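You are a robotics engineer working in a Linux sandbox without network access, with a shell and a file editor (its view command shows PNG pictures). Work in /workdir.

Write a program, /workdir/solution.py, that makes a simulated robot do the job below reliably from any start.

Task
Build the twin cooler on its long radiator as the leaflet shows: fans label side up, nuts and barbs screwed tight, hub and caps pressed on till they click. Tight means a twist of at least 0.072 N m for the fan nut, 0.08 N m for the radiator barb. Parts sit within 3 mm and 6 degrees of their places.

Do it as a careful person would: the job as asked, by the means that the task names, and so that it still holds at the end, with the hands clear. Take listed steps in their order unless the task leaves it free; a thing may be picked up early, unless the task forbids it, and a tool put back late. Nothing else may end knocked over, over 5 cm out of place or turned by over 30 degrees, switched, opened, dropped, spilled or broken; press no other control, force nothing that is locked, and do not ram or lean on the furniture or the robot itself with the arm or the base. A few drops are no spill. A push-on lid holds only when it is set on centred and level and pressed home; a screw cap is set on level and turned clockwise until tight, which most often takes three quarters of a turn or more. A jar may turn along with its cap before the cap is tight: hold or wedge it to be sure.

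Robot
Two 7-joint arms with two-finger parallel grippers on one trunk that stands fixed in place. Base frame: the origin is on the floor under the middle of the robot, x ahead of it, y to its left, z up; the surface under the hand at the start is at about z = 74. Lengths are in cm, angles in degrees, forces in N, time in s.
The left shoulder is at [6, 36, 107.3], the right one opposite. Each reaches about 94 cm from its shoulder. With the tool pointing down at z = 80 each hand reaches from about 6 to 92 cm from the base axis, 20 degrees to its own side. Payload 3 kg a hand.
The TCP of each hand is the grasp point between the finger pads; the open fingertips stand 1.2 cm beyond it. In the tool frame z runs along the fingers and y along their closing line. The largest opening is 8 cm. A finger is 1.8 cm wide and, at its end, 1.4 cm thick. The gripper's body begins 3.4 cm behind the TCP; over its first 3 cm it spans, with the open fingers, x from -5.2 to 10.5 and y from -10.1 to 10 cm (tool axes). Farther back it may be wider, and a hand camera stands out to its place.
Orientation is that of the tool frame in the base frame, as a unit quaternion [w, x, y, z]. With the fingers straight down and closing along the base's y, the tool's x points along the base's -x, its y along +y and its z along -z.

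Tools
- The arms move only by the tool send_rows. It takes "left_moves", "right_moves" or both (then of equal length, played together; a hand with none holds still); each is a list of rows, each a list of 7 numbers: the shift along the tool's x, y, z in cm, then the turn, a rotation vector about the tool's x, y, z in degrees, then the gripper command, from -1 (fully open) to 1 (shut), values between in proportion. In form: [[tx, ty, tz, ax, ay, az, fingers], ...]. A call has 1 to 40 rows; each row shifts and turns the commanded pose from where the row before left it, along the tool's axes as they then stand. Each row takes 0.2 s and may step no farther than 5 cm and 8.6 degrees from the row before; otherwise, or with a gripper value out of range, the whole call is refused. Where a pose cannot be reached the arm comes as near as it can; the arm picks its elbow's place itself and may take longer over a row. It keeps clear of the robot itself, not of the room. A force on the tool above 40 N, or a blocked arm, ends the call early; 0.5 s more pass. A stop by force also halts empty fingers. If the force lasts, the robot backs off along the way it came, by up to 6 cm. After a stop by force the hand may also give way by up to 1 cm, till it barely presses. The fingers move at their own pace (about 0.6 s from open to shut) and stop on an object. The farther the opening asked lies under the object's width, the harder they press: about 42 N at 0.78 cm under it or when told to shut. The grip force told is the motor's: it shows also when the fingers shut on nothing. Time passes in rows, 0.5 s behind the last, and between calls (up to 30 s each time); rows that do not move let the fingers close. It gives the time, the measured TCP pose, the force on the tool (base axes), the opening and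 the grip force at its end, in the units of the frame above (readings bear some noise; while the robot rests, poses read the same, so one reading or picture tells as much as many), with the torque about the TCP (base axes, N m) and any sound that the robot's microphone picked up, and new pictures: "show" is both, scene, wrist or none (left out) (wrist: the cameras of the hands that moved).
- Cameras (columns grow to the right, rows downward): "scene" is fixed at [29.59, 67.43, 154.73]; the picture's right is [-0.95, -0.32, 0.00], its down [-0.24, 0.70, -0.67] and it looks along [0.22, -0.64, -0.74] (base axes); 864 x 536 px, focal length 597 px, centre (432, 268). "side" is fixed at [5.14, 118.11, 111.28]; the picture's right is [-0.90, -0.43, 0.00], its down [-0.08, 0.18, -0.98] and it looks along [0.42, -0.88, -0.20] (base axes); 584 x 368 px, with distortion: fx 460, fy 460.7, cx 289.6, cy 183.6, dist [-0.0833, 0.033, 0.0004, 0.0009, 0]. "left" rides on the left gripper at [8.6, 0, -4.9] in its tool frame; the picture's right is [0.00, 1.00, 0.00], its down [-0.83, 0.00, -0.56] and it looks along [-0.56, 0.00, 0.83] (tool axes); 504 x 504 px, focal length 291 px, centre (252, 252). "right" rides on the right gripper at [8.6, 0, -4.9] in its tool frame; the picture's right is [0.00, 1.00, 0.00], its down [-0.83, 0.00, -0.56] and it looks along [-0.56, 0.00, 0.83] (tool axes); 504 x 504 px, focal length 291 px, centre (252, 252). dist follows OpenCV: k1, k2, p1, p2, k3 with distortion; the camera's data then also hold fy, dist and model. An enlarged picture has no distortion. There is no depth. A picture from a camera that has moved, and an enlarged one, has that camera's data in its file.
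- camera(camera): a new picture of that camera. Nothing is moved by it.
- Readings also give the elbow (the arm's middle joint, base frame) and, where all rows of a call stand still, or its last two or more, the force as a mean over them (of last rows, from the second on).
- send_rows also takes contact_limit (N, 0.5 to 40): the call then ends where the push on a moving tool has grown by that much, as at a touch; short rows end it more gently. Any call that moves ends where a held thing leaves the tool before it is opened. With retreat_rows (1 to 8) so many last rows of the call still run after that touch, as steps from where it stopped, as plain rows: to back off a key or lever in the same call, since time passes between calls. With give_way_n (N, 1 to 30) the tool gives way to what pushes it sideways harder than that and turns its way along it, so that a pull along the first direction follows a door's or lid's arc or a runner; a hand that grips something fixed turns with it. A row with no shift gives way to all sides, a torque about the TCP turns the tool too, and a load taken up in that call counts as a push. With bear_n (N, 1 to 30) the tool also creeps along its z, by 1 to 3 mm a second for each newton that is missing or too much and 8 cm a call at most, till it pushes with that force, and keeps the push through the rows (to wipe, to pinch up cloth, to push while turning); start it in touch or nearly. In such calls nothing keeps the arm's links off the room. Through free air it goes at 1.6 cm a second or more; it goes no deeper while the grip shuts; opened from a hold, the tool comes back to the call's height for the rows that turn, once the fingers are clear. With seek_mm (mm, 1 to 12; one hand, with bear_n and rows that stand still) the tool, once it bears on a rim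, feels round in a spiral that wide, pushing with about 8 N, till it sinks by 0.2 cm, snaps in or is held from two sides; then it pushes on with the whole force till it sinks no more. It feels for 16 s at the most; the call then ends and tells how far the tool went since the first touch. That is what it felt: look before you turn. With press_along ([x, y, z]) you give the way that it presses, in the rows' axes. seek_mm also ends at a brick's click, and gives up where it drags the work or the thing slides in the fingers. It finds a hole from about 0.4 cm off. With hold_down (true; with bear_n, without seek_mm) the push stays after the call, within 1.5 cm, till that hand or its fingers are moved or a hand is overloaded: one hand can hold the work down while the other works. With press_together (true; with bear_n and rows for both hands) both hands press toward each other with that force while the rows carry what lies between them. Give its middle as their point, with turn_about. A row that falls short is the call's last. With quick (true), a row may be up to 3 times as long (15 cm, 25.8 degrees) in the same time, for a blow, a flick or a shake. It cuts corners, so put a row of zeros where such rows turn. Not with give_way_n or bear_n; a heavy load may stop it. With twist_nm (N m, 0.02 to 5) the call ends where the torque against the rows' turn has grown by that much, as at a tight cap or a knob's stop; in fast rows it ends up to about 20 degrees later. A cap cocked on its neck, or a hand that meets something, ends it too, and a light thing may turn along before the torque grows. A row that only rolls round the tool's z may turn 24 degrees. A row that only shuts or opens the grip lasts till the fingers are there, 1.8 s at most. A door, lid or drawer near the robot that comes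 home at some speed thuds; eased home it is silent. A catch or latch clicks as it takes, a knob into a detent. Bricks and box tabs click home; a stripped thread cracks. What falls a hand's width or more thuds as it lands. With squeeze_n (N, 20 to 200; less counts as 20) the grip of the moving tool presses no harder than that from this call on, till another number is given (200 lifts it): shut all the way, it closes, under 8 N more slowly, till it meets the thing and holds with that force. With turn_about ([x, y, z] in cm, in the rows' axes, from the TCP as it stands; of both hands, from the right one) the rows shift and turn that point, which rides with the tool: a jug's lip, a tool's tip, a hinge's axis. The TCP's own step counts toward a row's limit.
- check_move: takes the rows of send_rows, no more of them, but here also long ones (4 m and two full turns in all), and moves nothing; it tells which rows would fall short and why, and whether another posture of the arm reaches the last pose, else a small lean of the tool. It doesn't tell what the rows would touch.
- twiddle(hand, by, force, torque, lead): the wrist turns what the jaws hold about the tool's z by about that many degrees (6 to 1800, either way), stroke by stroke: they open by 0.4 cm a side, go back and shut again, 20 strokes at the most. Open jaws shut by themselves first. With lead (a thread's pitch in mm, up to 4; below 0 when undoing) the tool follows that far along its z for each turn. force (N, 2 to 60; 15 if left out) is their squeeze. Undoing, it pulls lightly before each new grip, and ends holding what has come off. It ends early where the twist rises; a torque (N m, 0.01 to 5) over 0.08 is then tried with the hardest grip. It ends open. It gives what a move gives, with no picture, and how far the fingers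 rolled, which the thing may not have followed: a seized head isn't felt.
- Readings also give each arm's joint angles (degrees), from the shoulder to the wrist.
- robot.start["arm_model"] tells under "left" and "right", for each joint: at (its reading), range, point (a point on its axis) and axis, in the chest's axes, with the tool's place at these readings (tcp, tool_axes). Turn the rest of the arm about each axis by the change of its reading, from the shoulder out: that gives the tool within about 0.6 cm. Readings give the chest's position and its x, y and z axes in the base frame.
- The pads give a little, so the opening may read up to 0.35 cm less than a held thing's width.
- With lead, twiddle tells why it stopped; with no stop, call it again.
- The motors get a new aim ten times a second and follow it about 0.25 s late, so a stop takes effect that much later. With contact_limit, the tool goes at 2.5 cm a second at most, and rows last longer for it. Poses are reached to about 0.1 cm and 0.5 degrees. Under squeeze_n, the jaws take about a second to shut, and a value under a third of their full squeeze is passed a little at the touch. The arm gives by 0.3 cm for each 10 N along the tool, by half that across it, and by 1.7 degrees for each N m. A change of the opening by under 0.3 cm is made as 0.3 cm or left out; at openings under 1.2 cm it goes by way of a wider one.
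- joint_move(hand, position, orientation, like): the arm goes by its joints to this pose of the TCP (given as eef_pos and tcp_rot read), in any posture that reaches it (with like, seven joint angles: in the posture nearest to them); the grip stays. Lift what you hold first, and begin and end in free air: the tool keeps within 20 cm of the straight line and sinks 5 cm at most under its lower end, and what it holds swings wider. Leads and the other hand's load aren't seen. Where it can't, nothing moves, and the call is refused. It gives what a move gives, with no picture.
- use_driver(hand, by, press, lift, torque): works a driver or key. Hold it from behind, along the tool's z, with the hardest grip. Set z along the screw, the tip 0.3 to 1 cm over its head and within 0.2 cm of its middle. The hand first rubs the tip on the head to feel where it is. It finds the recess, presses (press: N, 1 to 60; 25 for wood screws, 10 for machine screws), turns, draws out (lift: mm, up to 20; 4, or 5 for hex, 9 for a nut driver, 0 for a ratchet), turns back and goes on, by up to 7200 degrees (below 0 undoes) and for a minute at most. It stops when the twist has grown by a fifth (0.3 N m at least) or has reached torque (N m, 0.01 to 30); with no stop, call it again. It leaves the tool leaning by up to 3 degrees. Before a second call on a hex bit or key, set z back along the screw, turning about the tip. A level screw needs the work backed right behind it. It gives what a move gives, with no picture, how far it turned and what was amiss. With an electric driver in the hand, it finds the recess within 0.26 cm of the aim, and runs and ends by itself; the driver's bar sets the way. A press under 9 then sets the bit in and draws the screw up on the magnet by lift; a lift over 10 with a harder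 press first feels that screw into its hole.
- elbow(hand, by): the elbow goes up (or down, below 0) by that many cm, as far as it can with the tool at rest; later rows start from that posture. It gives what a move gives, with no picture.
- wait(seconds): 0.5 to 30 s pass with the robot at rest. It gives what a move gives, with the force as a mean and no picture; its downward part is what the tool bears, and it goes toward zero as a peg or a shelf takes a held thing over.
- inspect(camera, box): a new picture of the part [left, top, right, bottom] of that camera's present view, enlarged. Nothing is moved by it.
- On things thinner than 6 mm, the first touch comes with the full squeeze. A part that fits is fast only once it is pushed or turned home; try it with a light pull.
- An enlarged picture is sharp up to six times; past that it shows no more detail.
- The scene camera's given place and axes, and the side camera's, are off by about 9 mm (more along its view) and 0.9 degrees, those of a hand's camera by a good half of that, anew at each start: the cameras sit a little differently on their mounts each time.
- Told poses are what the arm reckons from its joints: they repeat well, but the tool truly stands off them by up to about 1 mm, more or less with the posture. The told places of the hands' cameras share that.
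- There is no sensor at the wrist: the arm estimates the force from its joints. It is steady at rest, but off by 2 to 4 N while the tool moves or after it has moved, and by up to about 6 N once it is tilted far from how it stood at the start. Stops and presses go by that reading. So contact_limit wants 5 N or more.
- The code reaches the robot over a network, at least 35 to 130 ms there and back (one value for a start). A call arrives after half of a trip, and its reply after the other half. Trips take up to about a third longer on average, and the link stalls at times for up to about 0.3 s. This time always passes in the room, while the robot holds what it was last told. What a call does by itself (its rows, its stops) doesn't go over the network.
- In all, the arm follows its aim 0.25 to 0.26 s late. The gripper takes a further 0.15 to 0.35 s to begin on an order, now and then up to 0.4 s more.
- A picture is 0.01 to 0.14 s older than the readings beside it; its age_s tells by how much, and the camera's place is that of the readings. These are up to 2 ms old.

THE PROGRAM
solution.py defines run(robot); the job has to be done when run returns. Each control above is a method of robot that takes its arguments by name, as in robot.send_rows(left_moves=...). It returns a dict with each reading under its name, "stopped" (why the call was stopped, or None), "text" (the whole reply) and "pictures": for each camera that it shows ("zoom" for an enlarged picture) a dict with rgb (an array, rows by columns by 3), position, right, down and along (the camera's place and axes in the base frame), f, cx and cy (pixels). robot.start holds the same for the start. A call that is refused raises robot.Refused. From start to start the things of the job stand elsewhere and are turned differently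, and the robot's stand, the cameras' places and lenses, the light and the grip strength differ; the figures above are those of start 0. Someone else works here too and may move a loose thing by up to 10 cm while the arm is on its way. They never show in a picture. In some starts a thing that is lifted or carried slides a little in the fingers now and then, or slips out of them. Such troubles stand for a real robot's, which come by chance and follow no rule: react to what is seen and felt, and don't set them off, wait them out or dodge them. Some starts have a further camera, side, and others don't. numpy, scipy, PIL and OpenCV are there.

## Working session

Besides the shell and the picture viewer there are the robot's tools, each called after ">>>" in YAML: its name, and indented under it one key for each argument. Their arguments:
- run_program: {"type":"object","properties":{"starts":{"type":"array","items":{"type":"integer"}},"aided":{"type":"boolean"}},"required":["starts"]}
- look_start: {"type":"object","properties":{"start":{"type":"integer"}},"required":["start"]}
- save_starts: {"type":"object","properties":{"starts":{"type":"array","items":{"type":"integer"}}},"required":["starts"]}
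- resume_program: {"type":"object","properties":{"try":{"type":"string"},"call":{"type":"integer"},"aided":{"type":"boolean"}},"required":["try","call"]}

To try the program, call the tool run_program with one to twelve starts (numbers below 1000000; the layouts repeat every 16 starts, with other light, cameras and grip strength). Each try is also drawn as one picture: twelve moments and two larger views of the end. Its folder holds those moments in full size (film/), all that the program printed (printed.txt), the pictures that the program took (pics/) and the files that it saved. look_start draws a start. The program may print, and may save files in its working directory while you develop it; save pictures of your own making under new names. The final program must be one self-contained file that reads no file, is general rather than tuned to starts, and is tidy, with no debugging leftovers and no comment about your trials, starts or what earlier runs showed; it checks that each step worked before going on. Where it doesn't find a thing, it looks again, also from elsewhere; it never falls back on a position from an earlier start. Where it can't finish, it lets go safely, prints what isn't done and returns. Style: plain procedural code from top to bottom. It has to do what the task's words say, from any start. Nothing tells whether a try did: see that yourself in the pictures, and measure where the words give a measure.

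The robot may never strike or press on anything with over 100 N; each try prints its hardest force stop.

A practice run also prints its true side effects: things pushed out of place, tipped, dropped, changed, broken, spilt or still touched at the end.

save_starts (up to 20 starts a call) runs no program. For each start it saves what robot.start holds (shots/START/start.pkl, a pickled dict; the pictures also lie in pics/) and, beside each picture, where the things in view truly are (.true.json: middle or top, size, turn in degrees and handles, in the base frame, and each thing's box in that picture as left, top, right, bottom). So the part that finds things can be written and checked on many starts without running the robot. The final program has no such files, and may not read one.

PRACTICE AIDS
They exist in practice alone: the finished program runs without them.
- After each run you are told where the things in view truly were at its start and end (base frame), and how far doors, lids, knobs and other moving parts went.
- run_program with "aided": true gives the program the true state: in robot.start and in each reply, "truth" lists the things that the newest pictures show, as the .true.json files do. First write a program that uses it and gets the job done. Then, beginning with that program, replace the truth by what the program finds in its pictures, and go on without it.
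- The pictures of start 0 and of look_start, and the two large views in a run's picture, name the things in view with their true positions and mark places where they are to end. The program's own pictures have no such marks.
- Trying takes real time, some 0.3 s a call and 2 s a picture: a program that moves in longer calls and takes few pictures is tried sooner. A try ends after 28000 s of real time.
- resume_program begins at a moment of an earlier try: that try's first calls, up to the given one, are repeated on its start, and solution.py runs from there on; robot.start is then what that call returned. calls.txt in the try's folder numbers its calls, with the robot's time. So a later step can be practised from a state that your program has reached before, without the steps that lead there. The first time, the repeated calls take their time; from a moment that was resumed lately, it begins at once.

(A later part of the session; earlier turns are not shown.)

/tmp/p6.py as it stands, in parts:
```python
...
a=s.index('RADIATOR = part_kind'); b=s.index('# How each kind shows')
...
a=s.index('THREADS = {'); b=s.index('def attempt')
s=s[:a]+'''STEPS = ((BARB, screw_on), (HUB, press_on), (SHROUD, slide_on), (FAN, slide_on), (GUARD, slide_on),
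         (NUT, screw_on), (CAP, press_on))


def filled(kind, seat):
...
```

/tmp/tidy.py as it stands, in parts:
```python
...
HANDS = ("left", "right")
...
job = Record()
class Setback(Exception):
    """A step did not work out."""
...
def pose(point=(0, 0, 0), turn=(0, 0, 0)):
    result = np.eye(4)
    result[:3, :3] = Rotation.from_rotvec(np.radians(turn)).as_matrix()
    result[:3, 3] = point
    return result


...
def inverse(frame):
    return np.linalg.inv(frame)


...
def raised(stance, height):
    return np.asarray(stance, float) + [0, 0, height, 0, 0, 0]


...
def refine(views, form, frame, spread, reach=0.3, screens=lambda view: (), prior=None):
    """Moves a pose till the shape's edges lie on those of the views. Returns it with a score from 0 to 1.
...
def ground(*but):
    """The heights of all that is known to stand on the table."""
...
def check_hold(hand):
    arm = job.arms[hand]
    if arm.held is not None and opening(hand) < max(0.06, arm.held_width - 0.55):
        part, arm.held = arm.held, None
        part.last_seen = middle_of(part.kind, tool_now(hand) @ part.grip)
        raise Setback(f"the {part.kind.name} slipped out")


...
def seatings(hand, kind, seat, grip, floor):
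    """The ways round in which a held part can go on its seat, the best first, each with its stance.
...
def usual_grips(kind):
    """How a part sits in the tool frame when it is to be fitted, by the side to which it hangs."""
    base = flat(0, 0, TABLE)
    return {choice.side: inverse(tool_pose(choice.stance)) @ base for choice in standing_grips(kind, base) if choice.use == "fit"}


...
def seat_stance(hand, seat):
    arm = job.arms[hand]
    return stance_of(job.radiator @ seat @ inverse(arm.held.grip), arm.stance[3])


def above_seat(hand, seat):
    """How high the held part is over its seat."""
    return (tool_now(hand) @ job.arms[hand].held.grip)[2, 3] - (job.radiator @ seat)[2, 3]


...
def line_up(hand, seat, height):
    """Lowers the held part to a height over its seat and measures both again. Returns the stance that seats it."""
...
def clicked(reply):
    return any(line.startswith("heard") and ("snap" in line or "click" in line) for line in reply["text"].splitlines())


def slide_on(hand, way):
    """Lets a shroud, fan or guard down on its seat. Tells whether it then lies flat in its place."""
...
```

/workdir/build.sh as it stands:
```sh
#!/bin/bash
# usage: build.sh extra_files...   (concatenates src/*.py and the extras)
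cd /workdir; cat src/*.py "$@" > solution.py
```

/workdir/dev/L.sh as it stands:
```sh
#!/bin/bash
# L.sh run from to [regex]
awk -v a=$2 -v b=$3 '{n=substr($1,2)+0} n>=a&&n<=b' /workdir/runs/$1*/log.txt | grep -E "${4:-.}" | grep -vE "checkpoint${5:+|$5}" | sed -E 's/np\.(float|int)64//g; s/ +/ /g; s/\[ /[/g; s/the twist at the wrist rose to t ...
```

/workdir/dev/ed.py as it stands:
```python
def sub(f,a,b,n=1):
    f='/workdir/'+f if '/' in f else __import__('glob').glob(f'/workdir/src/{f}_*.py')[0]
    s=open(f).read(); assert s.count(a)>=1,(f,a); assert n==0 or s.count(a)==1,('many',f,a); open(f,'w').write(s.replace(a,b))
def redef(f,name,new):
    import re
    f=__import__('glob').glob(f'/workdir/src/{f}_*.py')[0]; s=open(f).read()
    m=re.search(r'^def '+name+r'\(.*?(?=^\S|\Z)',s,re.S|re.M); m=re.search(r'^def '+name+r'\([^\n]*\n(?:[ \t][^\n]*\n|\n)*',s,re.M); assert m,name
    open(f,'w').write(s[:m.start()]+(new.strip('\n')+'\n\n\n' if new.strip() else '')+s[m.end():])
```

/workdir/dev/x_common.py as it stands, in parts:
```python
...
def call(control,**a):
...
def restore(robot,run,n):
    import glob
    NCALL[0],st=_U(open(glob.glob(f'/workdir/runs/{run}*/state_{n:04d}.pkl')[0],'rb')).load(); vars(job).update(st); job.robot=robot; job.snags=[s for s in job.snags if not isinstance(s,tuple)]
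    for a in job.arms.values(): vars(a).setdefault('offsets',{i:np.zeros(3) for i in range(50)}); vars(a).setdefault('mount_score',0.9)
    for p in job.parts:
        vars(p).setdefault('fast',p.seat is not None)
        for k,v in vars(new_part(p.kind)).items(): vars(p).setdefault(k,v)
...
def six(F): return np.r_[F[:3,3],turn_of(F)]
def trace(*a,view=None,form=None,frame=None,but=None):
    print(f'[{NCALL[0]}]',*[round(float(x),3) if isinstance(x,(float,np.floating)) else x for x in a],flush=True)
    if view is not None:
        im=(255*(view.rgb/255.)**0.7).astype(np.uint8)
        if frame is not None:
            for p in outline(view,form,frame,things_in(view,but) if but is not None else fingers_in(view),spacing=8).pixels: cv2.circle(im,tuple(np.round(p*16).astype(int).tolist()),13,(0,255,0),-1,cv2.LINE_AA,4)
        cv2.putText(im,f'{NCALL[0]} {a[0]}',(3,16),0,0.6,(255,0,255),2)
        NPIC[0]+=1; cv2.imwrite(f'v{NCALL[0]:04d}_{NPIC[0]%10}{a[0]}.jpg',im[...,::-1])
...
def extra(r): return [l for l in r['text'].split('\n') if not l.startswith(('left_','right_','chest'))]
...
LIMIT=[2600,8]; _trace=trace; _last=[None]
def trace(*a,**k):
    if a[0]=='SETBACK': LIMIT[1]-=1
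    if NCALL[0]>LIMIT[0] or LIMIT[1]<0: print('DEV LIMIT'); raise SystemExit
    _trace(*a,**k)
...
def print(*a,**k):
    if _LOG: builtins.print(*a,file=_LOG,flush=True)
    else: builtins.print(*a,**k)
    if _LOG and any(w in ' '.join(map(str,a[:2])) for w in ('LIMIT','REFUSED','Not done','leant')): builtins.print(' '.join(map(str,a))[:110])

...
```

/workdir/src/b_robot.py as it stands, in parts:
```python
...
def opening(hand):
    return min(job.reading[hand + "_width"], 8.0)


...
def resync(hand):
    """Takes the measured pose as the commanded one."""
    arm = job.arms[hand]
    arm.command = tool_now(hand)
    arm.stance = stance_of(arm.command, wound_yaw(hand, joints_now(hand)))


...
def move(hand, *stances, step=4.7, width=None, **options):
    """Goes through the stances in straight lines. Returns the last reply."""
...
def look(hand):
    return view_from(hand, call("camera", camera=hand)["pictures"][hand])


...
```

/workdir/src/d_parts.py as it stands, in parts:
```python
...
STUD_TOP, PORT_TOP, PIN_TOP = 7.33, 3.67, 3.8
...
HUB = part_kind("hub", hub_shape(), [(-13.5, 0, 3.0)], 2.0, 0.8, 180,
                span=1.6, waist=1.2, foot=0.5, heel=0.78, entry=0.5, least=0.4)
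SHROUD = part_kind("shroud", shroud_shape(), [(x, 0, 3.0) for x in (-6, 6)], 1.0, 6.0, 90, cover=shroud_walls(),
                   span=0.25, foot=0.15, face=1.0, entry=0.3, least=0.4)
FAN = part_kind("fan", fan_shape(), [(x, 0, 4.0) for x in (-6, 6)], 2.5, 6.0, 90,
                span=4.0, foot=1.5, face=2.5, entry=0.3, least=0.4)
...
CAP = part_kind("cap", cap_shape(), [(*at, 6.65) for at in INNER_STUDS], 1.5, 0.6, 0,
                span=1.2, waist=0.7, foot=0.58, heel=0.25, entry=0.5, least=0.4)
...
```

```bash
cd /workdir; cat src/h_handle.py
```

```text
# ---------------------------------------------------------------- taking and setting down

PAD_OUTLINE = np.array([(x * side, 0, z) for x, z in ((0.9, -0.5), (0.9, 1.0), (0.72, 1.2)) for side in (-1, 1)])
TILT_RANGE = (-31, 47)

# The uses of the grips that are tried in turn, and the slimmer margin that the arm keeps for them as a last resort.
GRIP_TIERS = ((("fit", "turn"), None), (("shift",), None), (("pry",), None),
              (("fit", "shift", "pry"), 0.4), (("fit", "shift", "pry"), 0.0))


def grip_choice(stance, span, cost, use, room=1.0, side=0):
    """use: "fit" if the part can be fitted from this grip, "turn" if stood up, "shift" or "pry" if only moved.

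    side: to which side of the fingers the part hangs, if it is not held by its middle."""
    return Record(stance=np.array(stance, float), span=span, width=span + room, cost=cost, use=use, side=side)


def pinch(point, yaw, tilt, lowest, roll=0.0):
    """The stance that has the pads' middle over a point and their lowest corner at a height."""
    frame = tool_pose((0, 0, 0, yaw, tilt, roll))
    x, y, _ = point - carry(frame, (0, 0, 0.4))
    return np.array([x, y, lowest - carry(frame, PAD_OUTLINE)[:, 2].min(), yaw, tilt, roll])


def off_table(stance, width):
    """The stance, raised if the fingers would graze the table."""
    return raised(stance, max(0, TABLE + 0.1 - carry(tool_pose(stance), spread_fingers(width))[:, 2].min()))


def standing_grips(kind, frame):
    """Grips on a part that stands upright or nearly so."""
    if kind is SHROUD:
        spots = [(heading(wall) * 5.65, wall + 90 * side, side) for wall in range(0, 360, 90) for side in (1, -1)]
    else:
        turns = {"fan": range(0, 360, 90), "hub": (90, 270)}.get(kind.name, range(0, 360, 15))
        spots = [(np.zeros(3), turn, 0) for turn in turns]
    choices = []
    for point, turn, side in spots:
        for tilt in (0, 12, -12, 24, -24, 36):
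            stance = off_table(stance_of(frame @ tool_pose(pinch(point, turn, tilt, kind.foot)), 0), kind.span + 1.2)
            use = "shift" if tilt or (kind is GUARD and turn not in DIAGONALS) else "fit"
            choices.append(grip_choice(stance, kind.span, abs(tilt) / 20, use, 1.15 if kind is SHROUD else 1, side))
    return choices


def lying_grips(kind, frame):
    """Grips on a small part that lies on its side or stands on its head."""
    axis, choices, on_head = frame[:3, 2], [], lean(frame) > 150
    waist, middle = carry(frame, (0, 0, kind.waist)), middle_of(kind, frame)
    floor = max(TABLE, carry(frame, kind.hull)[:, 2].min() if on_head else waist[2] - kind.radius)
    if kind is HUB:
        sides, span = [frame[:3, 1], -frame[:3, 1]], 4.4
    else:
        sides, span = [heading(bearing(axis) + turn) for turn in (range(0, 360, 30) if on_head else (90, 270))], kind.span
    for side in sides:
        for tilt in (*TILT_RANGE, TILT_RANGE[0] + 6, TILT_RANGE[1] - 6):
            for gap in (0.12, 0.3, 0.5):
                stance = pinch(middle, bearing(side) - 90, tilt, floor + gap, np.degrees(np.arcsin(side[2])))
                tool = tool_pose(stance)
                if not on_head:
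                    stance[:3] += (kind.heel - ((carry(tool, PAD_OUTLINE) - frame[:3, 3]) @ axis).min()) * axis
                if (on_head or tool[:3, 2] @ axis < -0.2) and gap < kind.radius - 0.2:
                    choices.append(grip_choice(stance, span, 2 * gap + 0.5 * (tilt not in TILT_RANGE), "turn"))
    for turn in (0, 90, 180, 270) if not on_head else ():
        endwise = turn % 180 > 0
        for skew in (0, -12, 12, -24, 24):
            for tilt in (0, 15, -15, 30, -30, 45):
                for gap in (0.12, 0.3, 0.5):
                    stance = pinch(middle if endwise else waist, bearing(sides[0]) - 90 + turn + skew, tilt, floor + gap)
                    if kind is HUB and not endwise:
                        stance[:3] += 0.5 * axis
                    cost = abs(tilt) / 30 + abs(skew) / 8 + 2 * gap + 0.7 * (endwise and kind is not HUB)
                    if gap < kind.radius - 0.2 and (abs(skew) < 20 or kind is not HUB):
                        choices.append(grip_choice(stance, kind.height if endwise else span, cost, "shift", 1 + abs(skew) / 24))
    return choices


def awkward_grips(kind, frame, nips=False):
    """Leaning, skew and off-centre grips that get a small part out of a tight spot.

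    nips: many more grips, with just the pads' corners, anywhere from the part's middle to near its ends."""
    dice, count = np.random.default_rng(0), 150000 if nips else 9000
    stances = dice.uniform((0, 0, 0, 0, -45, -14), (0, 0, 0, 360, 62, 14), (count, 6))
    spots = dice.uniform((-0.5, -3, 0.3), (0.5, 3, 1.0), (count, 3))
    along = dice.uniform(-1, 1, count) * (kind.height / 2 - 0.3) * nips
    stances[::2, 5], spots[1::2, 1] = 0, 0
    if nips:
        stances[:, 5], spots = 0, np.sign(spots) * (0.55, 0, 1.0)
    turns = tool_pose(stances)[:, :3, :3]
    stances[:, :3] = middle_of(kind, frame) + np.outer(along, frame[:3, 2]) - (turns @ spots[..., None])[..., 0]
    spans = np.ptp(turns[:, :, 1] @ carry(frame, kind.hull).T, axis=1)
    rooms = 0.9 + 2 * np.abs(spots[:, 1]) + np.abs(along)
    skews = np.abs(wrap(stances[:, 3] - bearing(frame[:3, 1 if kind is HUB else 2]), 90)) * (kind is HUB or 40 < lean(frame) < 150)
    costs = 2 + np.abs(stances[:, 4:] / (45, 10)).sum(1) + np.abs(spots * (1.5, 0.6, 1.5)).sum(1) + 4 * np.abs(along)
    return [grip_choice(stance, span, cost, "pry", room)
            for stance, span, cost, room in zip(stances, spans, costs + skews / (10 if kind is HUB else 25), rooms) if span + room <= 8]


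def grips(hand, choices, floor):
    """Those of some grips that are in reach and clear, also as the fingers close, the best first."""
    stances = unwound(hand, np.reshape([choice.stance for choice in choices], (-1, 6)))
    widths, spans = np.reshape([(choice.width, choice.span) for choice in choices], (-1, 2)).T
    costs = strain(hand, stances, widths, floor)
    good = np.flatnonzero(np.isfinite(costs))
    costs[good] += 0.3 * strain(hand, [cruising(hand, stance) for stance in stances[good]], widths[good], floor)
    for index in good:
        if headroom(floor.bare, tool_pose(stances[[index]]), np.vstack(spread_fingers(np.arange(spans[index], widths[index], 1.2)))) < 0:
            costs[index] = np.inf
    found = [Record(**{**vars(choice), "hand": hand, "stance": stance, "cost": choice.cost + cost})
             for choice, stance, cost in zip(choices, stances, costs) if np.isfinite(cost)]
    return sorted(found, key=lambda choice: choice.cost)


def best_grip(kind, frame, floor, fitters, favourite=None, tiers=GRIP_TIERS):
    """The grip that brings a part to its seat soonest, or None. Its steps: how often the part is set down before.

    fitters: the (hand, side) pairs that can fit it."""
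    small, found = kind.period != 90, []
    upright = lean(frame) < 40 or not small
    choices = standing_grips(kind, frame) if upright else lying_grips(kind, frame)
    for uses, margin in tiers:
        if small and "pry" in uses:
            choices = awkward_grips(kind, frame, nips=margin is not None)
        if margin is not None:
            floor = with_margins(floor.bare, 0.2, margin)
        for hand in HANDS:
            for choice in grips(hand, [choice for choice in choices if choice.use in uses], floor):
                ready = choice.use == "fit" and (hand, choice.side) in fitters
                choice.steps = 0 if ready else 1 + (choice.use != "turn" and not upright) + (lean(frame) > 150)
                choice.cost += 4 * choice.steps + 0.7 * (hand not in dict(fitters)) - (hand == favourite)
                found.append(choice)
        if found and ("pry" in uses or min(choice.cost - 4 * choice.steps for choice in found) < 3.5):
            break
    return min(found, key=lambda choice: choice.cost, default=None)


def take(part, views, choice):
    """Grips a part that was just studied."""
    hand, kind = choice.hand, part.kind
    arm = job.arms[hand]
    job.snags.append(Record(hand=hand, stance=choice.stance, size=0.6))
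    travel(hand, raised(choice.stance, np.ptp(carry(part.frame, kind.hull)[:, 2]) + 1.8), choice.width + 1.5)
    view = look(hand) if kind.period == 90 else zoom_on(hand, part)
    _, frame = fit_loose([*views, view], part, part.frame, 0.2)
    frame, score = refine([view], kind.form, frame, [0.03, 0.03, 0.02, 0.05, 0.05, 0.5], 0.1, lambda view: things_in(view, part))
    trace("hover", choice.use, choice.stance, score, six(inverse(part.frame) @ frame), view=view, form=kind.form, frame=frame)
    if score < 0.7 * kind.least:
        lose(part)
    shift = middle_of(kind, frame) - middle_of(kind, part.frame)
    stance, part.frame = choice.stance + [*shift, 0, 0, 0], frame
    glide(hand, stance + [*(1.4 * frame[:3, 2] if kind.period == 90 else (kind.radius + 0.6) * UP), 0, 0, 0], width=choice.width)
    feel_way(hand, stance, contact_limit=7)
    if tool_now(hand)[2, 3] > stance[2] + 0.3:
        part.sure = False
        raise Setback(f"the fingers did not get down beside the {kind.name}")
    set_fingers(hand, 0)
    trace("shut", opening(hand), choice.span, tool_now(hand)[:3, 3] - stance[:3])
    narrowest = min(choice.span, kind.span) if choice.use in ("shift", "pry") else choice.span
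    if not max(0.08, narrowest - 0.45) < opening(hand) < choice.span + 0.5:
        set_fingers(hand, choice.width)
        job.misses.append((kind, middle_of(kind, frame)))
        if part.astray and doubt(kind, middle_of(kind, frame)) < 0.5:
            lose(part)
        raise Setback(f"the {kind.name} was not gripped")
    tool = look(hand).tool
    part.grip, part.frame, part.astray, part.searches = inverse(tool) @ frame, None, False, 0
    arm.held, arm.held_width = part, opening(hand)
    centre_in_grip(part, choice)
    feel_grip(hand, 0.08)
    job.snags.pop()


def centre_in_grip(part, choice):
    """Allows for the closing fingers pushing the part to their middle."""
    if part.kind is SHROUD:
        part.grip[1, 3] = np.sign(part.grip[1, 3]) * 5.83
    else:
        part.grip[1, 3] -= middle_of(part.kind, part.grip)[1]


def let_go(hand, room=1.0):
    arm = job.arms[hand]
    part = arm.held
    part.frame, part.sure, arm.held = tool_now(hand) @ part.grip, False, None
    set_fingers(hand, max(1.3, arm.held_width + room))
    move(hand, raised(arm.stance, part.kind.height + 1.5))


def rest_attitudes(hand, stand_up):
    """The tool's tilts and rolls that bring the held part near to standing, or else to lying level."""
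    tool, part = tool_now(hand), job.arms[hand].held
    axis = (tool @ part.grip)[:3, 2]
    goal = UP if stand_up or axis[2] > 0.75 else unit(axis * [1, 1, 0])
    if axis @ goal < -0.8:
        return [(TILT_RANGE[int(job.arms[hand].stance[4] < 0)] * share, 0) for share in (1, 0.85)]
    tilt, roll = stance_of(pose(turn=Rotation.align_vectors(goal, axis)[0].as_rotvec(degrees=True)) @ tool, 0)[4:]
    return sorted({(np.clip(tilt, TILT_RANGE[0] + ease, TILT_RANGE[1] - ease), roll) for ease in (0, 4, 8)},
                  key=lambda attitude: abs(attitude[0] - tilt))


def rest_stances(hand, tilt, roll, fitters, floor):
    """Stances that set the held part on a free spot of the table, and their costs."""
    arm = job.arms[hand]
    kind, grip, width = arm.held.kind, arm.held.grip, opening(hand) + 1.2
    spots = corners(np.arange(24, 76, 2.0), np.arange(-60, 52, 2.0), (TABLE,))
    room = cv2.distanceTransform((floor.bare < TABLE + 0.05).astype(np.uint8), cv2.DIST_L2, 5)[cells(spots)] * CELL
    reach = [length((spots - shoulder(other))[:, :2]) for other in dict(fitters) or HANDS]
    costs = np.maximum(0, np.abs(np.array(reach) - 54) - 12).min(0) / 5 + length(spots - arm.stance[:3]) / 25
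    costs += np.maximum(0, kind.radius + 4 - room) / 2
    costs[~on_table(spots, kind.radius + 4.5) | (room < kind.radius + 0.8)] = np.inf
    for other in job.parts:
        if other.kind is SHROUD and other.frame is not None:
            costs[length((spots - other.frame[:3, 3])[:, :2]) < 7] = np.inf
    order = [index for index in np.argsort(costs)[:130] if np.isfinite(costs[index])]
    stances, totals = [np.zeros((0, 6))], [np.zeros(0)]
    for yaw in range(0, 360, 20):
        tool = tool_pose((0, 0, 0, yaw, tilt, roll))
        frame, tips = tool @ grip, carry(tool, spread_fingers(width))[:, 2].min()
        offset = np.array([*middle_of(kind, frame)[:2], min(carry(frame, kind.hull)[:, 2].min(), tips - 0.05)])
        footprint = carry(frame, kind.skin) - offset
        clear = [index for index in order if floor.wide[cells(spots[index] + footprint)].max() < TABLE + 0.05]
        stances.append(unwound(hand, np.column_stack([spots[clear] - offset, np.tile([yaw, tilt, roll], (len(clear), 1))])))
        totals.append(costs[clear] + np.abs(stances[-1][:, 3] - arm.stance[3]) / 150)
    stances, totals = np.vstack(stances), np.concatenate(totals)
    return stances, totals + strain(hand, stances, width, floor)


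def next_cost(kind, frame, floor, fitters):
    """The cost of taking a part again from a pose, even if it rolls or turns a little as it is let go."""
    middle, worst = middle_of(kind, frame), 0
    roll = 1.8 * np.cross(frame[:3, 2], UP) if lean(frame) > 40 else np.array([0.3, 0.3, 0])
    for way, turn in ((0, 0), (1, 12), (-1, -12), (1, -12), (-1, 12))[:5 if lean(frame) > 40 else 3]:
        moved = pose(middle + way * roll, UP * turn * (1 if lean(frame) > 40 else 0.3)) @ pose(-middle) @ frame
        then = best_grip(kind, moved, floor, fitters, tiers=GRIP_TIERS[:1])
        if then is None:
            return 14 if way else 25
        worst = max(worst, then.cost)
    return worst


def resting_place(hand, fitters, stand_up):
    """The stance that sets the held part down where it can best be taken again."""
    part, floor, found = job.arms[hand].held, ground(), []
    for rank, (tilt, roll) in enumerate(rest_attitudes(hand, stand_up)):
        stances, costs = rest_stances(hand, tilt, roll, fitters, floor)
        for _ in range(45):
            if not np.isfinite(costs).any():
                break
            stance, cost = stances[costs.argmin()], costs.min()
            costs += 2 * np.exp(-np.square(length((stances - stance) * [0.16, 0.16, 0, 0.02, 0, 0])))
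            if np.isfinite(strain(hand, [cruising(hand, stance)], opening(hand), floor)[0]):
                frame = set_level(part.kind, tool_pose(stance) @ part.grip)[0]
                then = next_cost(part.kind, frame, floor, fitters)
                found.append((cost + rank + then + 4 * sum(apart(stance, spot) < 3 for spot in part.rests), stance))
                if found[-1][0] - cost - rank < 2 + 4.5 * (lean(frame) > 40):
                    return min(found, key=lambda place: place[0])[1]
    if not found:
        raise Setback(f"there is no room to set the {part.kind.name} down")
    return min(found, key=lambda place: place[0])[1]


def put_down(hand, fitters, stand_up=False):
    part = job.arms[hand].held
    stance = resting_place(hand, fitters, stand_up)
    part.rests.append(stance)
    travel(hand, raised(stance, 1.8))
    feel_grip(hand)
    stance = raised(stance, TABLE - 0.04 - carry(tool_pose(stance) @ part.grip, part.kind.hull)[:, 2].min())
    stance = off_table(stance, opening(hand) + 1.4)
    reply = feel_way(hand, stance, contact_limit=6)
    trace("set", stance, bool(reply["stopped"]), reply[hand + "_ft_force"], lean(tool_now(hand) @ part.grip))
    check_hold(hand)
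    let_go(hand, 1.4)
    part.frame = set_level(part.kind, part.frame)[0]


def loose_parts(kind):
    """The parts of a kind that wait to be fitted. Those that were lost are looked for, near by at first."""
    def waiting():
        return [part for part in job.parts if part.kind is kind and part.seat is None]

    for part in waiting():
        if part.frame is None and (part.searches > 2 or not search_near(part, part.last_seen)):
            job.parts, job.stale = [other for other in job.parts if other is not part], True
    if job.stale or not waiting():
        survey()
        for end in (-8, 8):
            part = new_part(kind)
            if sum(other.kind is kind for other in job.parts) < kind.count and search_near(part, carry(job.radiator, (end, 0, 0))):
                job.parts.append(part)
    if not waiting() or (kind.period == 90 and sum(other.kind is kind for other in job.parts) < kind.count):
        job.stale = True
        raise Setback(f"a {kind.name} was not found")
    return waiting()


def fetch(kind, seat):
    """Gets a part of a kind into a hand that can fit it on a seat, standing it up or handing it over on the way."""
    for _ in range(8):
        loose = loose_parts(kind)
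        fitters = hands_for(kind, seat, ground(*loose))
        choices = [best_grip(kind, part.frame, ground(part), fitters) for part in loose]
        costs = [(choice.cost if choice else 30 + 40 * part.sure) - 15 * part.astray
                 + length((part.frame - job.radiator @ seat)[:3, 3]) / 25 for part, choice in zip(loose, choices)]
        part, choice = loose[np.argmin(costs)], choices[np.argmin(costs)]
        hand = choice.hand if choice else min(HANDS, key=lambda hand: viewpoint(hand, part.frame[:3, 3], 16)[1])
        views = study(hand, part)
        part.seat = seat_under(hand, part)
        if part.seat is not None:
            part.fast = kind.period == 90
            raise Setback(f"the {kind.name} is on a seat already")
        choice = best_grip(kind, part.frame, ground(part), fitters, hand)
        trace("plan", kind.name, fitters, hand, choice and (choice.hand, choice.use, choice.steps, round(choice.cost, 2)))
        if choice is None and all(other.sure for other in loose) and not any(choices):
            job.stale = True
            raise Setback(f"no {kind.name} can be gripped")
        if choice is not None and choice.hand == hand:
            take(part, views, choice)
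            glide(hand, raised(job.arms[hand].stance, 1.5))
            if choice.steps == 0:
                return hand
            put_down(hand, fitters, choice.use == "turn")
    raise Setback(f"the {kind.name} could not be got ready")
```

```bash
cd /workdir; ls runs/030_start160 | grep -i -E "v05[0-4]" | head -40; W=220 dev/L.sh 030_start160 491 560 | head -50; ls runs/035_start160 runs/035_start160/pics | head -40
```

```text
v0500_4hover.jpg
v0507_5grip.jpg
v0513_6grip.jpg
v0518_7radiator.jpg
v0522_8grip.jpg
v0527_9radiator.jpg
v0534_0grip.jpg
v0539_1radiator.jpg
v0543_2radiator.jpg
[491] fitted fan 0.76 0.04 -0.00 0.19
[496] study fan 0.8 0.08 [60.88 17.38 73.90] 0.00
[496] plan fan [('right', 0), ('left', 0)] left ('left', 'fit', 0, (-0.52))
[500] hover fit [60.88 17.38 76.60 -116.45 0.00 0.00] 0.68 [0.04 0.01 -0.02 0.01 0.08 -0.02]
[503] shut 3.92 4.0 [-0.01 -0.00 0.02]
[507] grip fan 0.59 [0.04 0.00 0.02 -0.09 -0.07 -0.36] 0.17
[513] grip fan 0.62 [-0.00 -0.00 -0.00 0.11 -0.00 0.26] 0.30
[518] radiator 5 0.52 0.51 [-0.11 -0.00 -0.04 0.18 0.29 0.01 ] 73.95
[518] way left [66.01 -3.33 80.72 -95.24 0.29 0.01 ] 10 0.01
[522] grip fan 0.63 [0.00 0.00 -0.00 0.06 -0.00 -0.02] 0.19
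[527] radiator 5 0.46 0.44 [-0.00 0.01 0.05 0.15 0.01 -0.01] 74.00
[529] set on fan 2.06 False [-1.7, 2.3, 1.7]
[530] sought 1.83 [0.36 0.21 1.83 0.06 0.00 0.15] ['the left tool went since the first touch: [0.32, 0.14, -0.21]']
[534] grip fan 0.63 [0.00 -0.00 0.03 -0.06 0.26 -0.42] 0.21
[539] radiator 5 0.18 0.17 [-0.03 -0.19 0.00 -0.26 -0.19 0.60] 74.00
[543] radiator 5 0.19 0.17 [-0.03 -0.21 -0.03 -0.35 -0.21 0.65] 73.96
[543] SETBACK the radiator is not where it was
[549] SETBACK the left hand was stopped on its way
[556] grip fan 0.59 [-0.00 -0.00 0.01 0.13 0.49 -0.48] 0.66
[557] set [71.98 39.93 76.78 -100. -0.03 -0.00] False [0.1, -0.6, 1.4] 0.58
runs/035_start160:
calls.txt
film
film.png
holes.png
log.txt
pics
printed.txt
solution.py

runs/035_start160/pics:
582_scene.json
582_scene.png
583_scene.json
583_scene.png
586_scene.json
586_scene.png
589_scene.json
589_scene.png
590_scene.json
590_scene.png
592_scene.json
592_scene.png
593_zoom.json
593_zoom.png
594_zoom.json
594_zoom.png
595_zoom.json
595_zoom.png
596_zoom.json
596_zoom.png
```

```bash
cd /workdir; python3 -c "
import cv2,numpy as np
d='runs/030_start160/'
ims=[cv2.resize(cv2.imread(d+n),(560,560)) for n in ('v0500_4hover.jpg','v0522_8grip.jpg','v0527_9radiator.jpg')]
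cv2.imwrite('pics/a.png',np.hstack(ims))"; cat runs/035_start160/log.txt; grep -n "" runs/030_start160/calls.txt | sed -n 520,534p | cut -c1-250
```

```text
DEV LIMIT open [-0.02 -0.1   2.14] [0.9, 0.8, 3.0] [0.02, 0.05, -0.02] False
DEV LIMIT     [65.6, -8.7, 77.7] [66.1, -3.3, 81.2] [65.1, -15.2, 79.2]
DEV LIMIT up [-0.07 -0.07  2.15] [-0.9, 0.3, 3.6] [0.28, 0.24, -0.19] True
DEV LIMIT     [65.6, -8.7, 77.7] [66.1, -3.2, 81.2] [65.1, -15.2, 79.2]
DEV LIMIT open [-0.06 -0.08  2.15] [0.6, -1.3, 2.9] [0.24, 0.08, -0.1] False
DEV LIMIT     [65.6, -8.7, 77.7] [66.1, -3.2, 81.2] [65.1, -15.2, 79.2]
DEV LIMIT clear [-0.03  0.01  7.07] [1.9, -1.7, 0.7] [0.13, 0.12, -0.17] False
DEV LIMIT     [65.6, -8.7, 77.7] [66.1, -3.2, 81.2] [65.1, -15.2, 79.2]
520:520 855.0 s camera
521:521 855.4 s inspect
522:522 855.5 s inspect
523:523 855.8 s camera
524:524 856.1 s inspect
525:525 856.2 s inspect
526:526 856.4 s inspect
527:527 856.5 s inspect
528:528 858.5 s send_rows
529:529 860.3 s send_rows
530:530 877.5 s send_rows
531:531 879.6 s send_rows
532:532 879.7 s camera
533:533 880.1 s inspect
534:534 880.2 s inspect
```

View /workdir/pics/a.png

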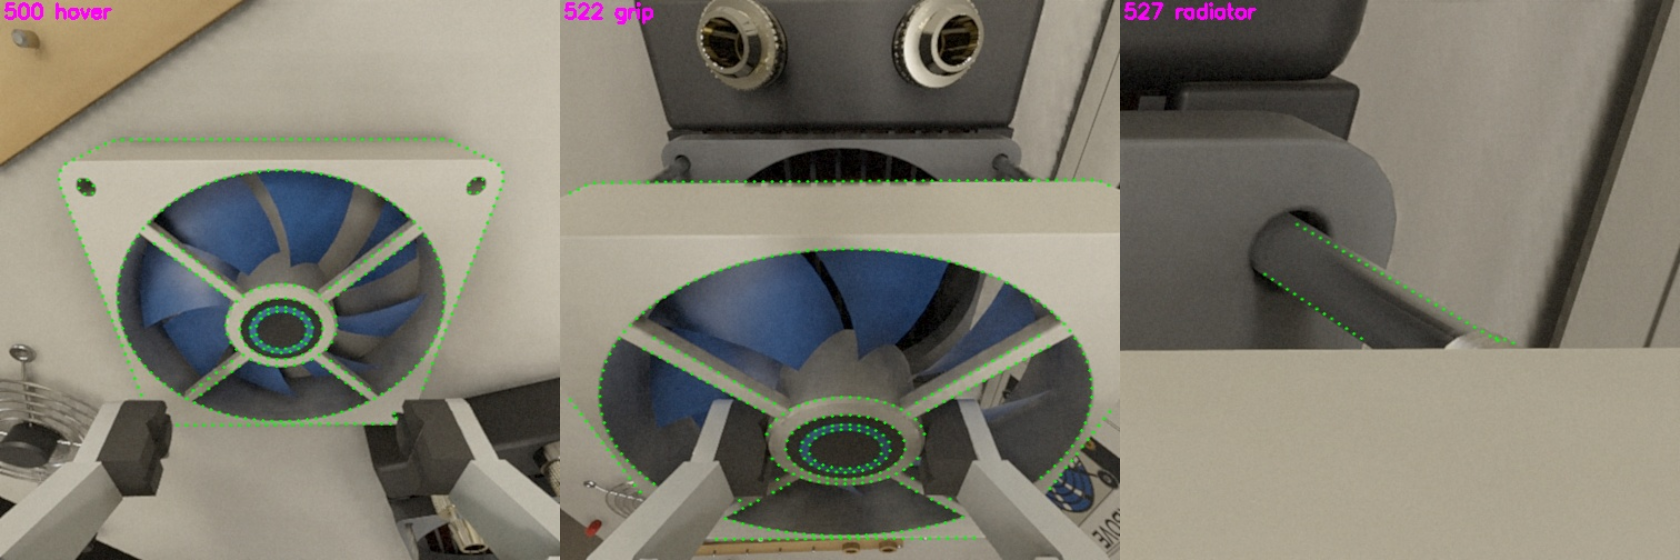

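```bash
cd /workdir; for k in fan shroud guard; do echo "== $k"; for d in runs/027_* runs/030_*; do [ -f $d/log.txt ] && echo -n "$(basename $d | sed 's/.*start//'): " && grep -a -E "set on $k" $d/log.txt | awk '{printf "%s ", $5}' && echo -n "| "; done; echo; done
python3 - <<'E'
exec(open('/workdir/dev/ed.py').read())
redef('i','set_on','''def way_down(kind, way, aside):
    """The stances that lower a part. Once on its studs a fan keeps outward, or it could land on the other fan's edge."""
    if kind is not FAN:
        return [raised(way.stance, -0.4)]
    outward = way.stance + [*(aside * np.sign(way.seat[0, 3]) * job.radiator[:3, 0]), 0, 0, 0]
    return [raised(way.stance, 3.1), raised(outward, 2.75), raised(outward, -0.4)]


def set_on(hand, way):
    """Lowers the held part till it bears on its seat or on the thread or pins there, feeling round if it misses."""
    arm, seat, kind = job.arms[hand], way.seat, job.arms[hand].held.kind
    height, force = (STUD_TOP - seat[2, 3] + 0.9, 9) if kind.period == 90 else (1.8, 6)
    for aside in (0.12, 0.2, 0.12, 0.28):
        way.stance = line_up(hand, seat, height)
        way.click = clicked(move(hand, *way_down(kind, way, aside), contact_limit=force))
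        check_hold(hand)
        trace("set on", kind.name, above_seat(hand, seat), way.click, job.reading[hand + "_ft_force"])
        if (2.6 if kind is FAN else kind.entry) <= above_seat(hand, seat) < height - 0.7 and kind is not SHROUD and not way.click:
            way.click = clicked(move(hand, arm.stance, bear_n=10, seek_mm=2.5))
            resync(hand)
            check_hold(hand)
            trace("sought", above_seat(hand, seat), arm.stance - way.stance, extra(job.reading)[2:])
            job.radiator = pose([*(arm.stance - way.stance)[:2], 0]) @ job.radiator
            way.stance = seat_stance(hand, seat)
        if above_seat(hand, seat) < kind.entry or (way.click and kind in (HUB, CAP)):
            return
    raise Setback(f"the {kind.name} did not go on")
''')
E
grep -n "def glide" -A22 src/*.py | cut -c1-200; grep -n "def feel_way" -A14 src/*.py | cut -c1-200;  grep -n "def check_hold" -A16 src/*.py | cut -c1-200; grep -n "def refine" -A42 src/c_fit.py | cut -c1-200; ls runs/030_start160/state_05* runs/030_start160/state_04*
```

```text
== fan
144: -0.126 -0.081 | 146: -0.064 -0.173 | 147: 0.047 -0.161 | 148: 0.006 -0.097 | 149: -0.154 -0.131 | 150: | 151: -0.022 -0.101 | 152: | 154: -0.07 -0.107 | 155: -0.086 -0.155 | 158: -0.1 -0.101 | 159: -0.103 -0.013 | 160: -0.129 2.069 | 161: | 162: -0.133 1.823 | 165: -0.095 -0.141 | 166: -0.024 -0.084 | 167: -0.09 2.073 | 168: -0.097 -0.039 | 169: -0.05 -0.137 | 170: -0.145 -0.19 | 172: -0.24 -0.092 | 173: -0.0 -0.155 | 174: | 
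== shroud
144: -0.124 0.043 | 146: -0.074 -0.198 | 147: -0.084 -0.171 | 148: 0.027 -0.098 | 149: -0.096 -0.121 | 150: | 151: -0.126 -0.068 | 152: | 154: -0.095 -0.083 | 155: -0.137 -0.097 | 158: -0.042 -0.12 | 159: -0.035 -0.127 | 160: -0.039 0.028 | 161: | 162: -0.082 -0.187 | 165: -0.159 -0.214 | 166: -0.109 -0.2 | 167: -0.014 -0.128 | 168: -0.064 -0.113 | 169: -0.063 0.474 -0.251 | 170: -0.137 -0.207 | 172: 0.008 -0.116 | 173: -0.093 0.679 -0.083 | 174: 4.682 4.032 4.21 4.22 3.866 2.511 2.016 1.872 4.502 4.399 0.213 4.635 4.602 4.575 4.604 4.582 4.664 4.535 4.511 | 
== guard
144: -0.046 0.086 | 146: 0.037 -0.053 | 147: 0.019 0.016 | 148: 0.03 -0.025 | 149: -0.06 0.026 | 150: | 151: 0.005 -0.038 | 152: | 154: -0.037 -0.05 | 155: -0.025 0.01 | 158: -0.071 -0.038 | 159: -0.026 -0.01 | 160: | 161: | 162: | 165: -0.022 -0.026 | 166: -0.013 -0.035 | 167: -0.043 -0.009 | 168: 0.706 -0.021 | 169: 0.01 -0.008 | 170: -0.015 -0.043 | 172: -0.066 -0.05 | 173: -0.0 -0.055 | 174: | 
src/e_room.py:309:def glide(hand, stance, **options):
src/e_room.py-310-    """A move through what should be free air."""
src/e_room.py-311-    settle(hand, feel_way(hand, stance, **options))
src/e_room.py-312-
src/e_room.py-313-
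src/e_room.py-314-def settle(hand, reply):
src/e_room.py-315-    """Checks a move through free air. What it missed its aim by is allowed for in the next one."""
src/e_room.py-316-    arm = job.arms[hand]
src/e_room.py-317-    check_hold(hand)
src/e_room.py-318-    if not reply["arrived"]:
src/e_room.py-319-        job.stale = job.stale or bool(reply["stopped"])
src/e_room.py-320-        raise Setback(f"the {hand} hand was stopped on its way")
src/e_room.py-321-    miss = inverse(arm.command) @ tool_now(hand)
src/e_room.py-322-    arm.command = arm.command @ pose(0.4 * miss[:3, 3], 0.4 * turn_of(miss))
src/e_room.py-323-
src/e_room.py-324-
src/e_room.py-325-def check_hold(hand):
src/e_room.py-326-    arm = job.arms[hand]
src/e_room.py-327-    if arm.held is not None and opening(hand) < max(0.06, arm.held_width - 0.55):
src/e_room.py-328-        part, arm.held = arm.held, None
src/e_room.py-329-        part.last_seen = middle_of(part.kind, tool_now(hand) @ part.grip)
src/e_room.py-330-        raise Setback(f"the {part.kind.name} slipped out")
src/e_room.py-331-
src/e_room.py:296:def feel_way(hand, stance, **options):
src/e_room.py-297-    """Moves to a stance. As a contact limit may also trip in free air, it goes on from an early stop while it gets farther."""
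src/e_room.py-298-    for _ in range(4):
src/e_room.py-299-        before = tool_now(hand)[:3, 3]
src/e_room.py-300-        reply = move(hand, stance, **options)
src/e_room.py-301-        if "as much as was asked" not in (reply["stopped"] or ""):
src/e_room.py-302-            break
src/e_room.py-303-        reply["arrived"] = length(tool_now(hand)[:3, 3] - stance[:3]) < 0.4
src/e_room.py-304-        if reply["arrived"] or length(tool_now(hand)[:3, 3] - before) < 0.4:
src/e_room.py-305-            break
src/e_room.py-306-    return reply
src/e_room.py-307-
src/e_room.py-308-
src/e_room.py-309-def glide(hand, stance, **options):
src/e_room.py-310-    """A move through what should be free air."""
src/e_room.py:325:def check_hold(hand):
src/e_room.py-326-    arm = job.arms[hand]
src/e_room.py-327-    if arm.held is not None and opening(hand) < max(0.06, arm.held_width - 0.55):
src/e_room.py-328-        part, arm.held = arm.held, None
src/e_room.py-329-        part.last_seen = middle_of(part.kind, tool_now(hand) @ part.grip)
src/e_room.py-330-        raise Setback(f"the {part.kind.name} slipped out")
src/e_room.py-331-
src/e_room.py-332-
src/e_room.py-333-def park(hand):
src/e_room.py-334-    go_round(hand, np.array(PARKING[hand], float), None)
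src/e_room.py-335-    job.arms[hand].parked = True
src/e_room.py-336-
src/e_room.py-337-
172:def refine(views, form, frame, spread, reach=0.3, screens=lambda view: (), prior=None):
173-    """Moves a pose till the shape's edges lie on those of the views. Returns it with a score from 0 to 1.
174-
175-    spread: how far the pose may be from the prior along and about the base axes.
176-    form is a shape, or a function that gives the shape for a view."""
177-    prior = frame if prior is None else prior
178-    stiffness = 1 / np.square(np.multiply(spread, [1, 1, 1] + [np.pi / 180] * 3))
179-    for width in (reach, reach / 2.5, reach / 6, 0):
180-        rows, offsets, weights, scales, shares = [], [], [], [], []
181-        for view in views:
182-            seen = form(view) if callable(form) else form
183-            edge = outline(view, seen, frame, screens(view))
184-            if len(edge.points) < 8:
185-                continue
186-            scale = view.f / edge.depths
187-            found = edges_near(view, seen.tone, edge, int(np.clip(width * np.median(scale), 4, 60)))
188-            inward = -(edge.normals * (edge.pixels - view.centre)).sum(1) / view.f
189-            pull = (np.column_stack([edge.normals, inward]) * scale[:, None]) @ camera_of(view)[:3, :3].T
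190-            rows.append(np.hstack([pull, np.cross(edge.points - frame[:3, 3], pull)]))
191-            offsets.append(found[0])
192-            weights.append(found[1])
193-            scales.append(scale)
194-            shares.append(np.full(len(scale), min(1, 60 / len(scale))))
195-        if not rows:
196-            return frame, 0.0
197-        rows, offsets, weights, scales, shares = (np.concatenate(v) for v in (rows, offsets, weights, scales, shares))
198-        drift = np.r_[frame[:3, 3] - prior[:3, 3], np.radians(turn_of(frame @ inverse(prior)))]
199-        change = np.zeros(6)
200-        for narrowing in (0.7, 0.7, 0.55, 0.45, 0.35, 0.3, 0.25):
201-            blur = np.maximum(width * narrowing * scales, 0.6 + 0.006 * scales)[:, None]
202-            match = weights * np.exp(-0.5 * np.square((offsets - (rows @ change)[:, None]) / blur))
203-            trust = match / (match.sum(1, keepdims=True) + 0.15) * (shares / np.square(0.3 + 0.25 * blur[:, 0]))[:, None]
204-            change = np.linalg.solve((rows.T * trust.sum(1)) @ rows + np.diag(stiffness),
205-                                     rows.T @ (trust * offsets).sum(1) - stiffness * drift)
206-        frame = pose(frame[:3, 3] + change[:3], np.degrees(change[3:])) @ pose(-frame[:3, 3]) @ frame
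207-    return frame, float(np.average(match.max(1), weights=shares))
208-
209-
210-def search(view, form, frames, reach, screens=(), grain=0.06, level=True):
211-    """Slides each pose's outline over the picture; returns (score, pose) pairs, the best first.
212-
213-    The poses shift level, or else across the line of sight. grain is the finest detail that counts."""
214-    depth = project(view, carry(frames[0], form.middle))[1]
runs/030_start160/state_0441.pkl
runs/030_start160/state_0491.pkl
runs/030_start160/state_0559.pkl
```

```bash
cd /workdir; python3 - <<'E'
exec(open('/workdir/dev/ed.py').read())
redef('i','way_down','''def way_down(kind, way, aside):
    """The stances that lower a part. A shroud or fan shifts outward on its studs, or it could land on its twin's edge."""
    if kind not in (SHROUD, FAN):
        return [raised(way.stance, -0.4)]
    outward = way.stance + [*(aside * np.sign(way.seat[0, 3]) * job.radiator[:3, 0]), 0, 0, 0]
    return [raised(way.stance, kind.height + 0.6), raised(outward, kind.height + 0.25), raised(outward, -0.4)]
''')
E
cat > dev/p_fan.py <<'E'
def wake(robot):
    restore(robot,'030_start160',491); job.reading=robot.start
    for h in HANDS: resync(h)
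def fans():
    t=call('camera',camera='scene').get('truth') or []
    t=t if isinstance(t,list) else t.get('things',t)
    return ' '.join(str(x['centre']) for x in t if x['name'].endswith(('radiator fan','long radiator')))
def build():
    hand='left'; arm=job.arms[hand]; arm.fingers=1.0
    part=[p for p in job.parts if p.kind is FAN and p.seat is None][0]
    arm.held,arm.held_width,part.frame,part.grip=part,opening(hand),None,usual_grips(FAN)[0]
    v=look(hand); fr=v.tool@part.grip
    for t in range(-6,7,2):
        f,s=refine([v],FAN.form,fr@pose((0,0,2),(0,t,0))@pose((0,0,-2)),[0.1,0.1,0.1,2,2,1],0.2,fingers_in)
        print('DEV LIMIT tilt',t,round(s,2),six(inverse(job.radiator)@f).round(2))
    way=min(seatings(hand,FAN,FAN.seats[1],part.grip,ground()),key=lambda w:abs(w.stance[3]-arm.stance[3]))
    try:
        set_on(hand,way); part.seat=way.seat
        print('DEV LIMIT above',above_seat(hand,way.seat),fans())
        print('DEV LIMIT ok',slide_on(hand,way),fans())
    except Setback as e: print('DEV LIMIT',e)
    raise SystemExit
E
./build.sh dev/x_common.py dev/p_fan.py
```

```text
(no output)
```

>>> resume_program:
  try: "runs/030_start160"
  call: 529
  aided: true

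```text
start 160: the program ran to its end; ended at 872 s after 20 calls; force stops 0; side effects: none; picture: runs/036_start160/film.png
truly, at the start (base frame, cm): long radiator middle [65.5, -8.8, 77.7], turned 85.0 degrees; fan shroud middle [44.3, 0.3, 74.5], turned -93.0 degrees; radiator fan middle [60.9, 17.5, 75.2], turned -116.0 degrees; finger guard middle [42.8, 14.5, 74.7], turned -90.0 degrees; fan shroud middle [44.7, -13.7, 74.5], turned -91.0 degrees; radiator fan middle [60.3, -33.3, 75.2], turned -90.0 degrees; finger guard middle [45.0, -31.8, 74.7], turned -85.0 degrees; radiator barb middle [76.8, -45.9, 75.0], turned -64.0 degrees; radiator barb middle [40.3, -49.4, 75.0], turned 165.0 degrees; fan hub middle [76.2, 35.1, 74.8], turned 88.0 degrees; fan nut middle [37.5, 24.7, 74.8], turned -51.0 degrees; fan nut middle [36.0, 34.3, 74.8], turned -175.0 degrees; fan nut middle [53.4, 33.7, 74.8], turned 62.0 degrees; fan nut middle [35.0, 2.4, 74.8], turned 173.0 degrees; stud cap middle [41.6, -41.0, 74.6], turned 123.0 degrees; stud cap middle [47.0, -50.3, 74.6], turned -30.0 degrees
truly, at the end (base frame, cm): long radiator middle [65.6, -8.7, 77.7], turned 85.0 degrees; fan shroud middle [65.0, -15.2, 77.5], turned -95.0 degrees; radiator fan middle [66.2, -3.3, 79.2], turned -95.0 degrees; finger guard middle [42.8, 14.5, 74.7], turned -90.0 degrees; fan shroud middle [66.1, -3.3, 77.5], turned -95.0 degrees; radiator fan middle [65.1, -15.2, 79.2], turned -95.0 degrees; finger guard middle [45.0, -31.8, 74.7], turned -85.0 degrees; radiator barb middle [69.4, 4.8, 78.7], turned -59.0 degrees; radiator barb middle [64.2, 5.3, 78.7], turned -120.0 degrees; fan hub middle [64.4, -22.7, 78.0], turned 85.0 degrees; fan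 nut middle [37.5, 24.7, 74.8], turned -51.0 degrees; fan nut middle [36.0, 34.3, 74.8], turned -175.0 degrees; fan nut middle [53.4, 33.7, 74.8], turned 62.0 degrees; fan nut middle [35.0, 2.4, 74.8], turned 173.0 degrees; stud cap middle [41.6, -41.0, 74.6], turned 123.0 degrees; stud cap middle [47.0, -50.3, 74.6], turned -30.0 degrees
DEV LIMIT tilt -6 0.27 [  5.93  -0.26   5.97  -3.94  -2.07 -88.82]
DEV LIMIT tilt -4 0.7 [  5.88  -0.11   6.    -2.78   2.95 -90.04]
DEV LIMIT tilt -2 0.7 [  5.88  -0.11   6.    -2.78   2.96 -90.04]
DEV LIMIT tilt 0 0.7 [  5.88  -0.11   6.    -2.78   2.96 -90.04]
DEV LIMIT tilt 2 0.7 [  5.88  -0.11   6.    -2.78   2.96 -90.04]
DEV LIMIT tilt 4 0.7 [  5.88  -0.11   6.    -2.77   2.96 -90.04]
DEV LIMIT tilt 6 0.27 [  5.93   0.02   5.97   1.98   4.15 -91.16]
DEV LIMIT above -0.08938523315629254 [65.6, -8.7, 77.7] [66.2, -3.3, 79.2] [65.1, -15.2, 79.2]
DEV LIMIT ok True [65.6, -8.7, 77.7] [66.2, -3.3, 79.2] [65.1, -15.2, 79.2]
```

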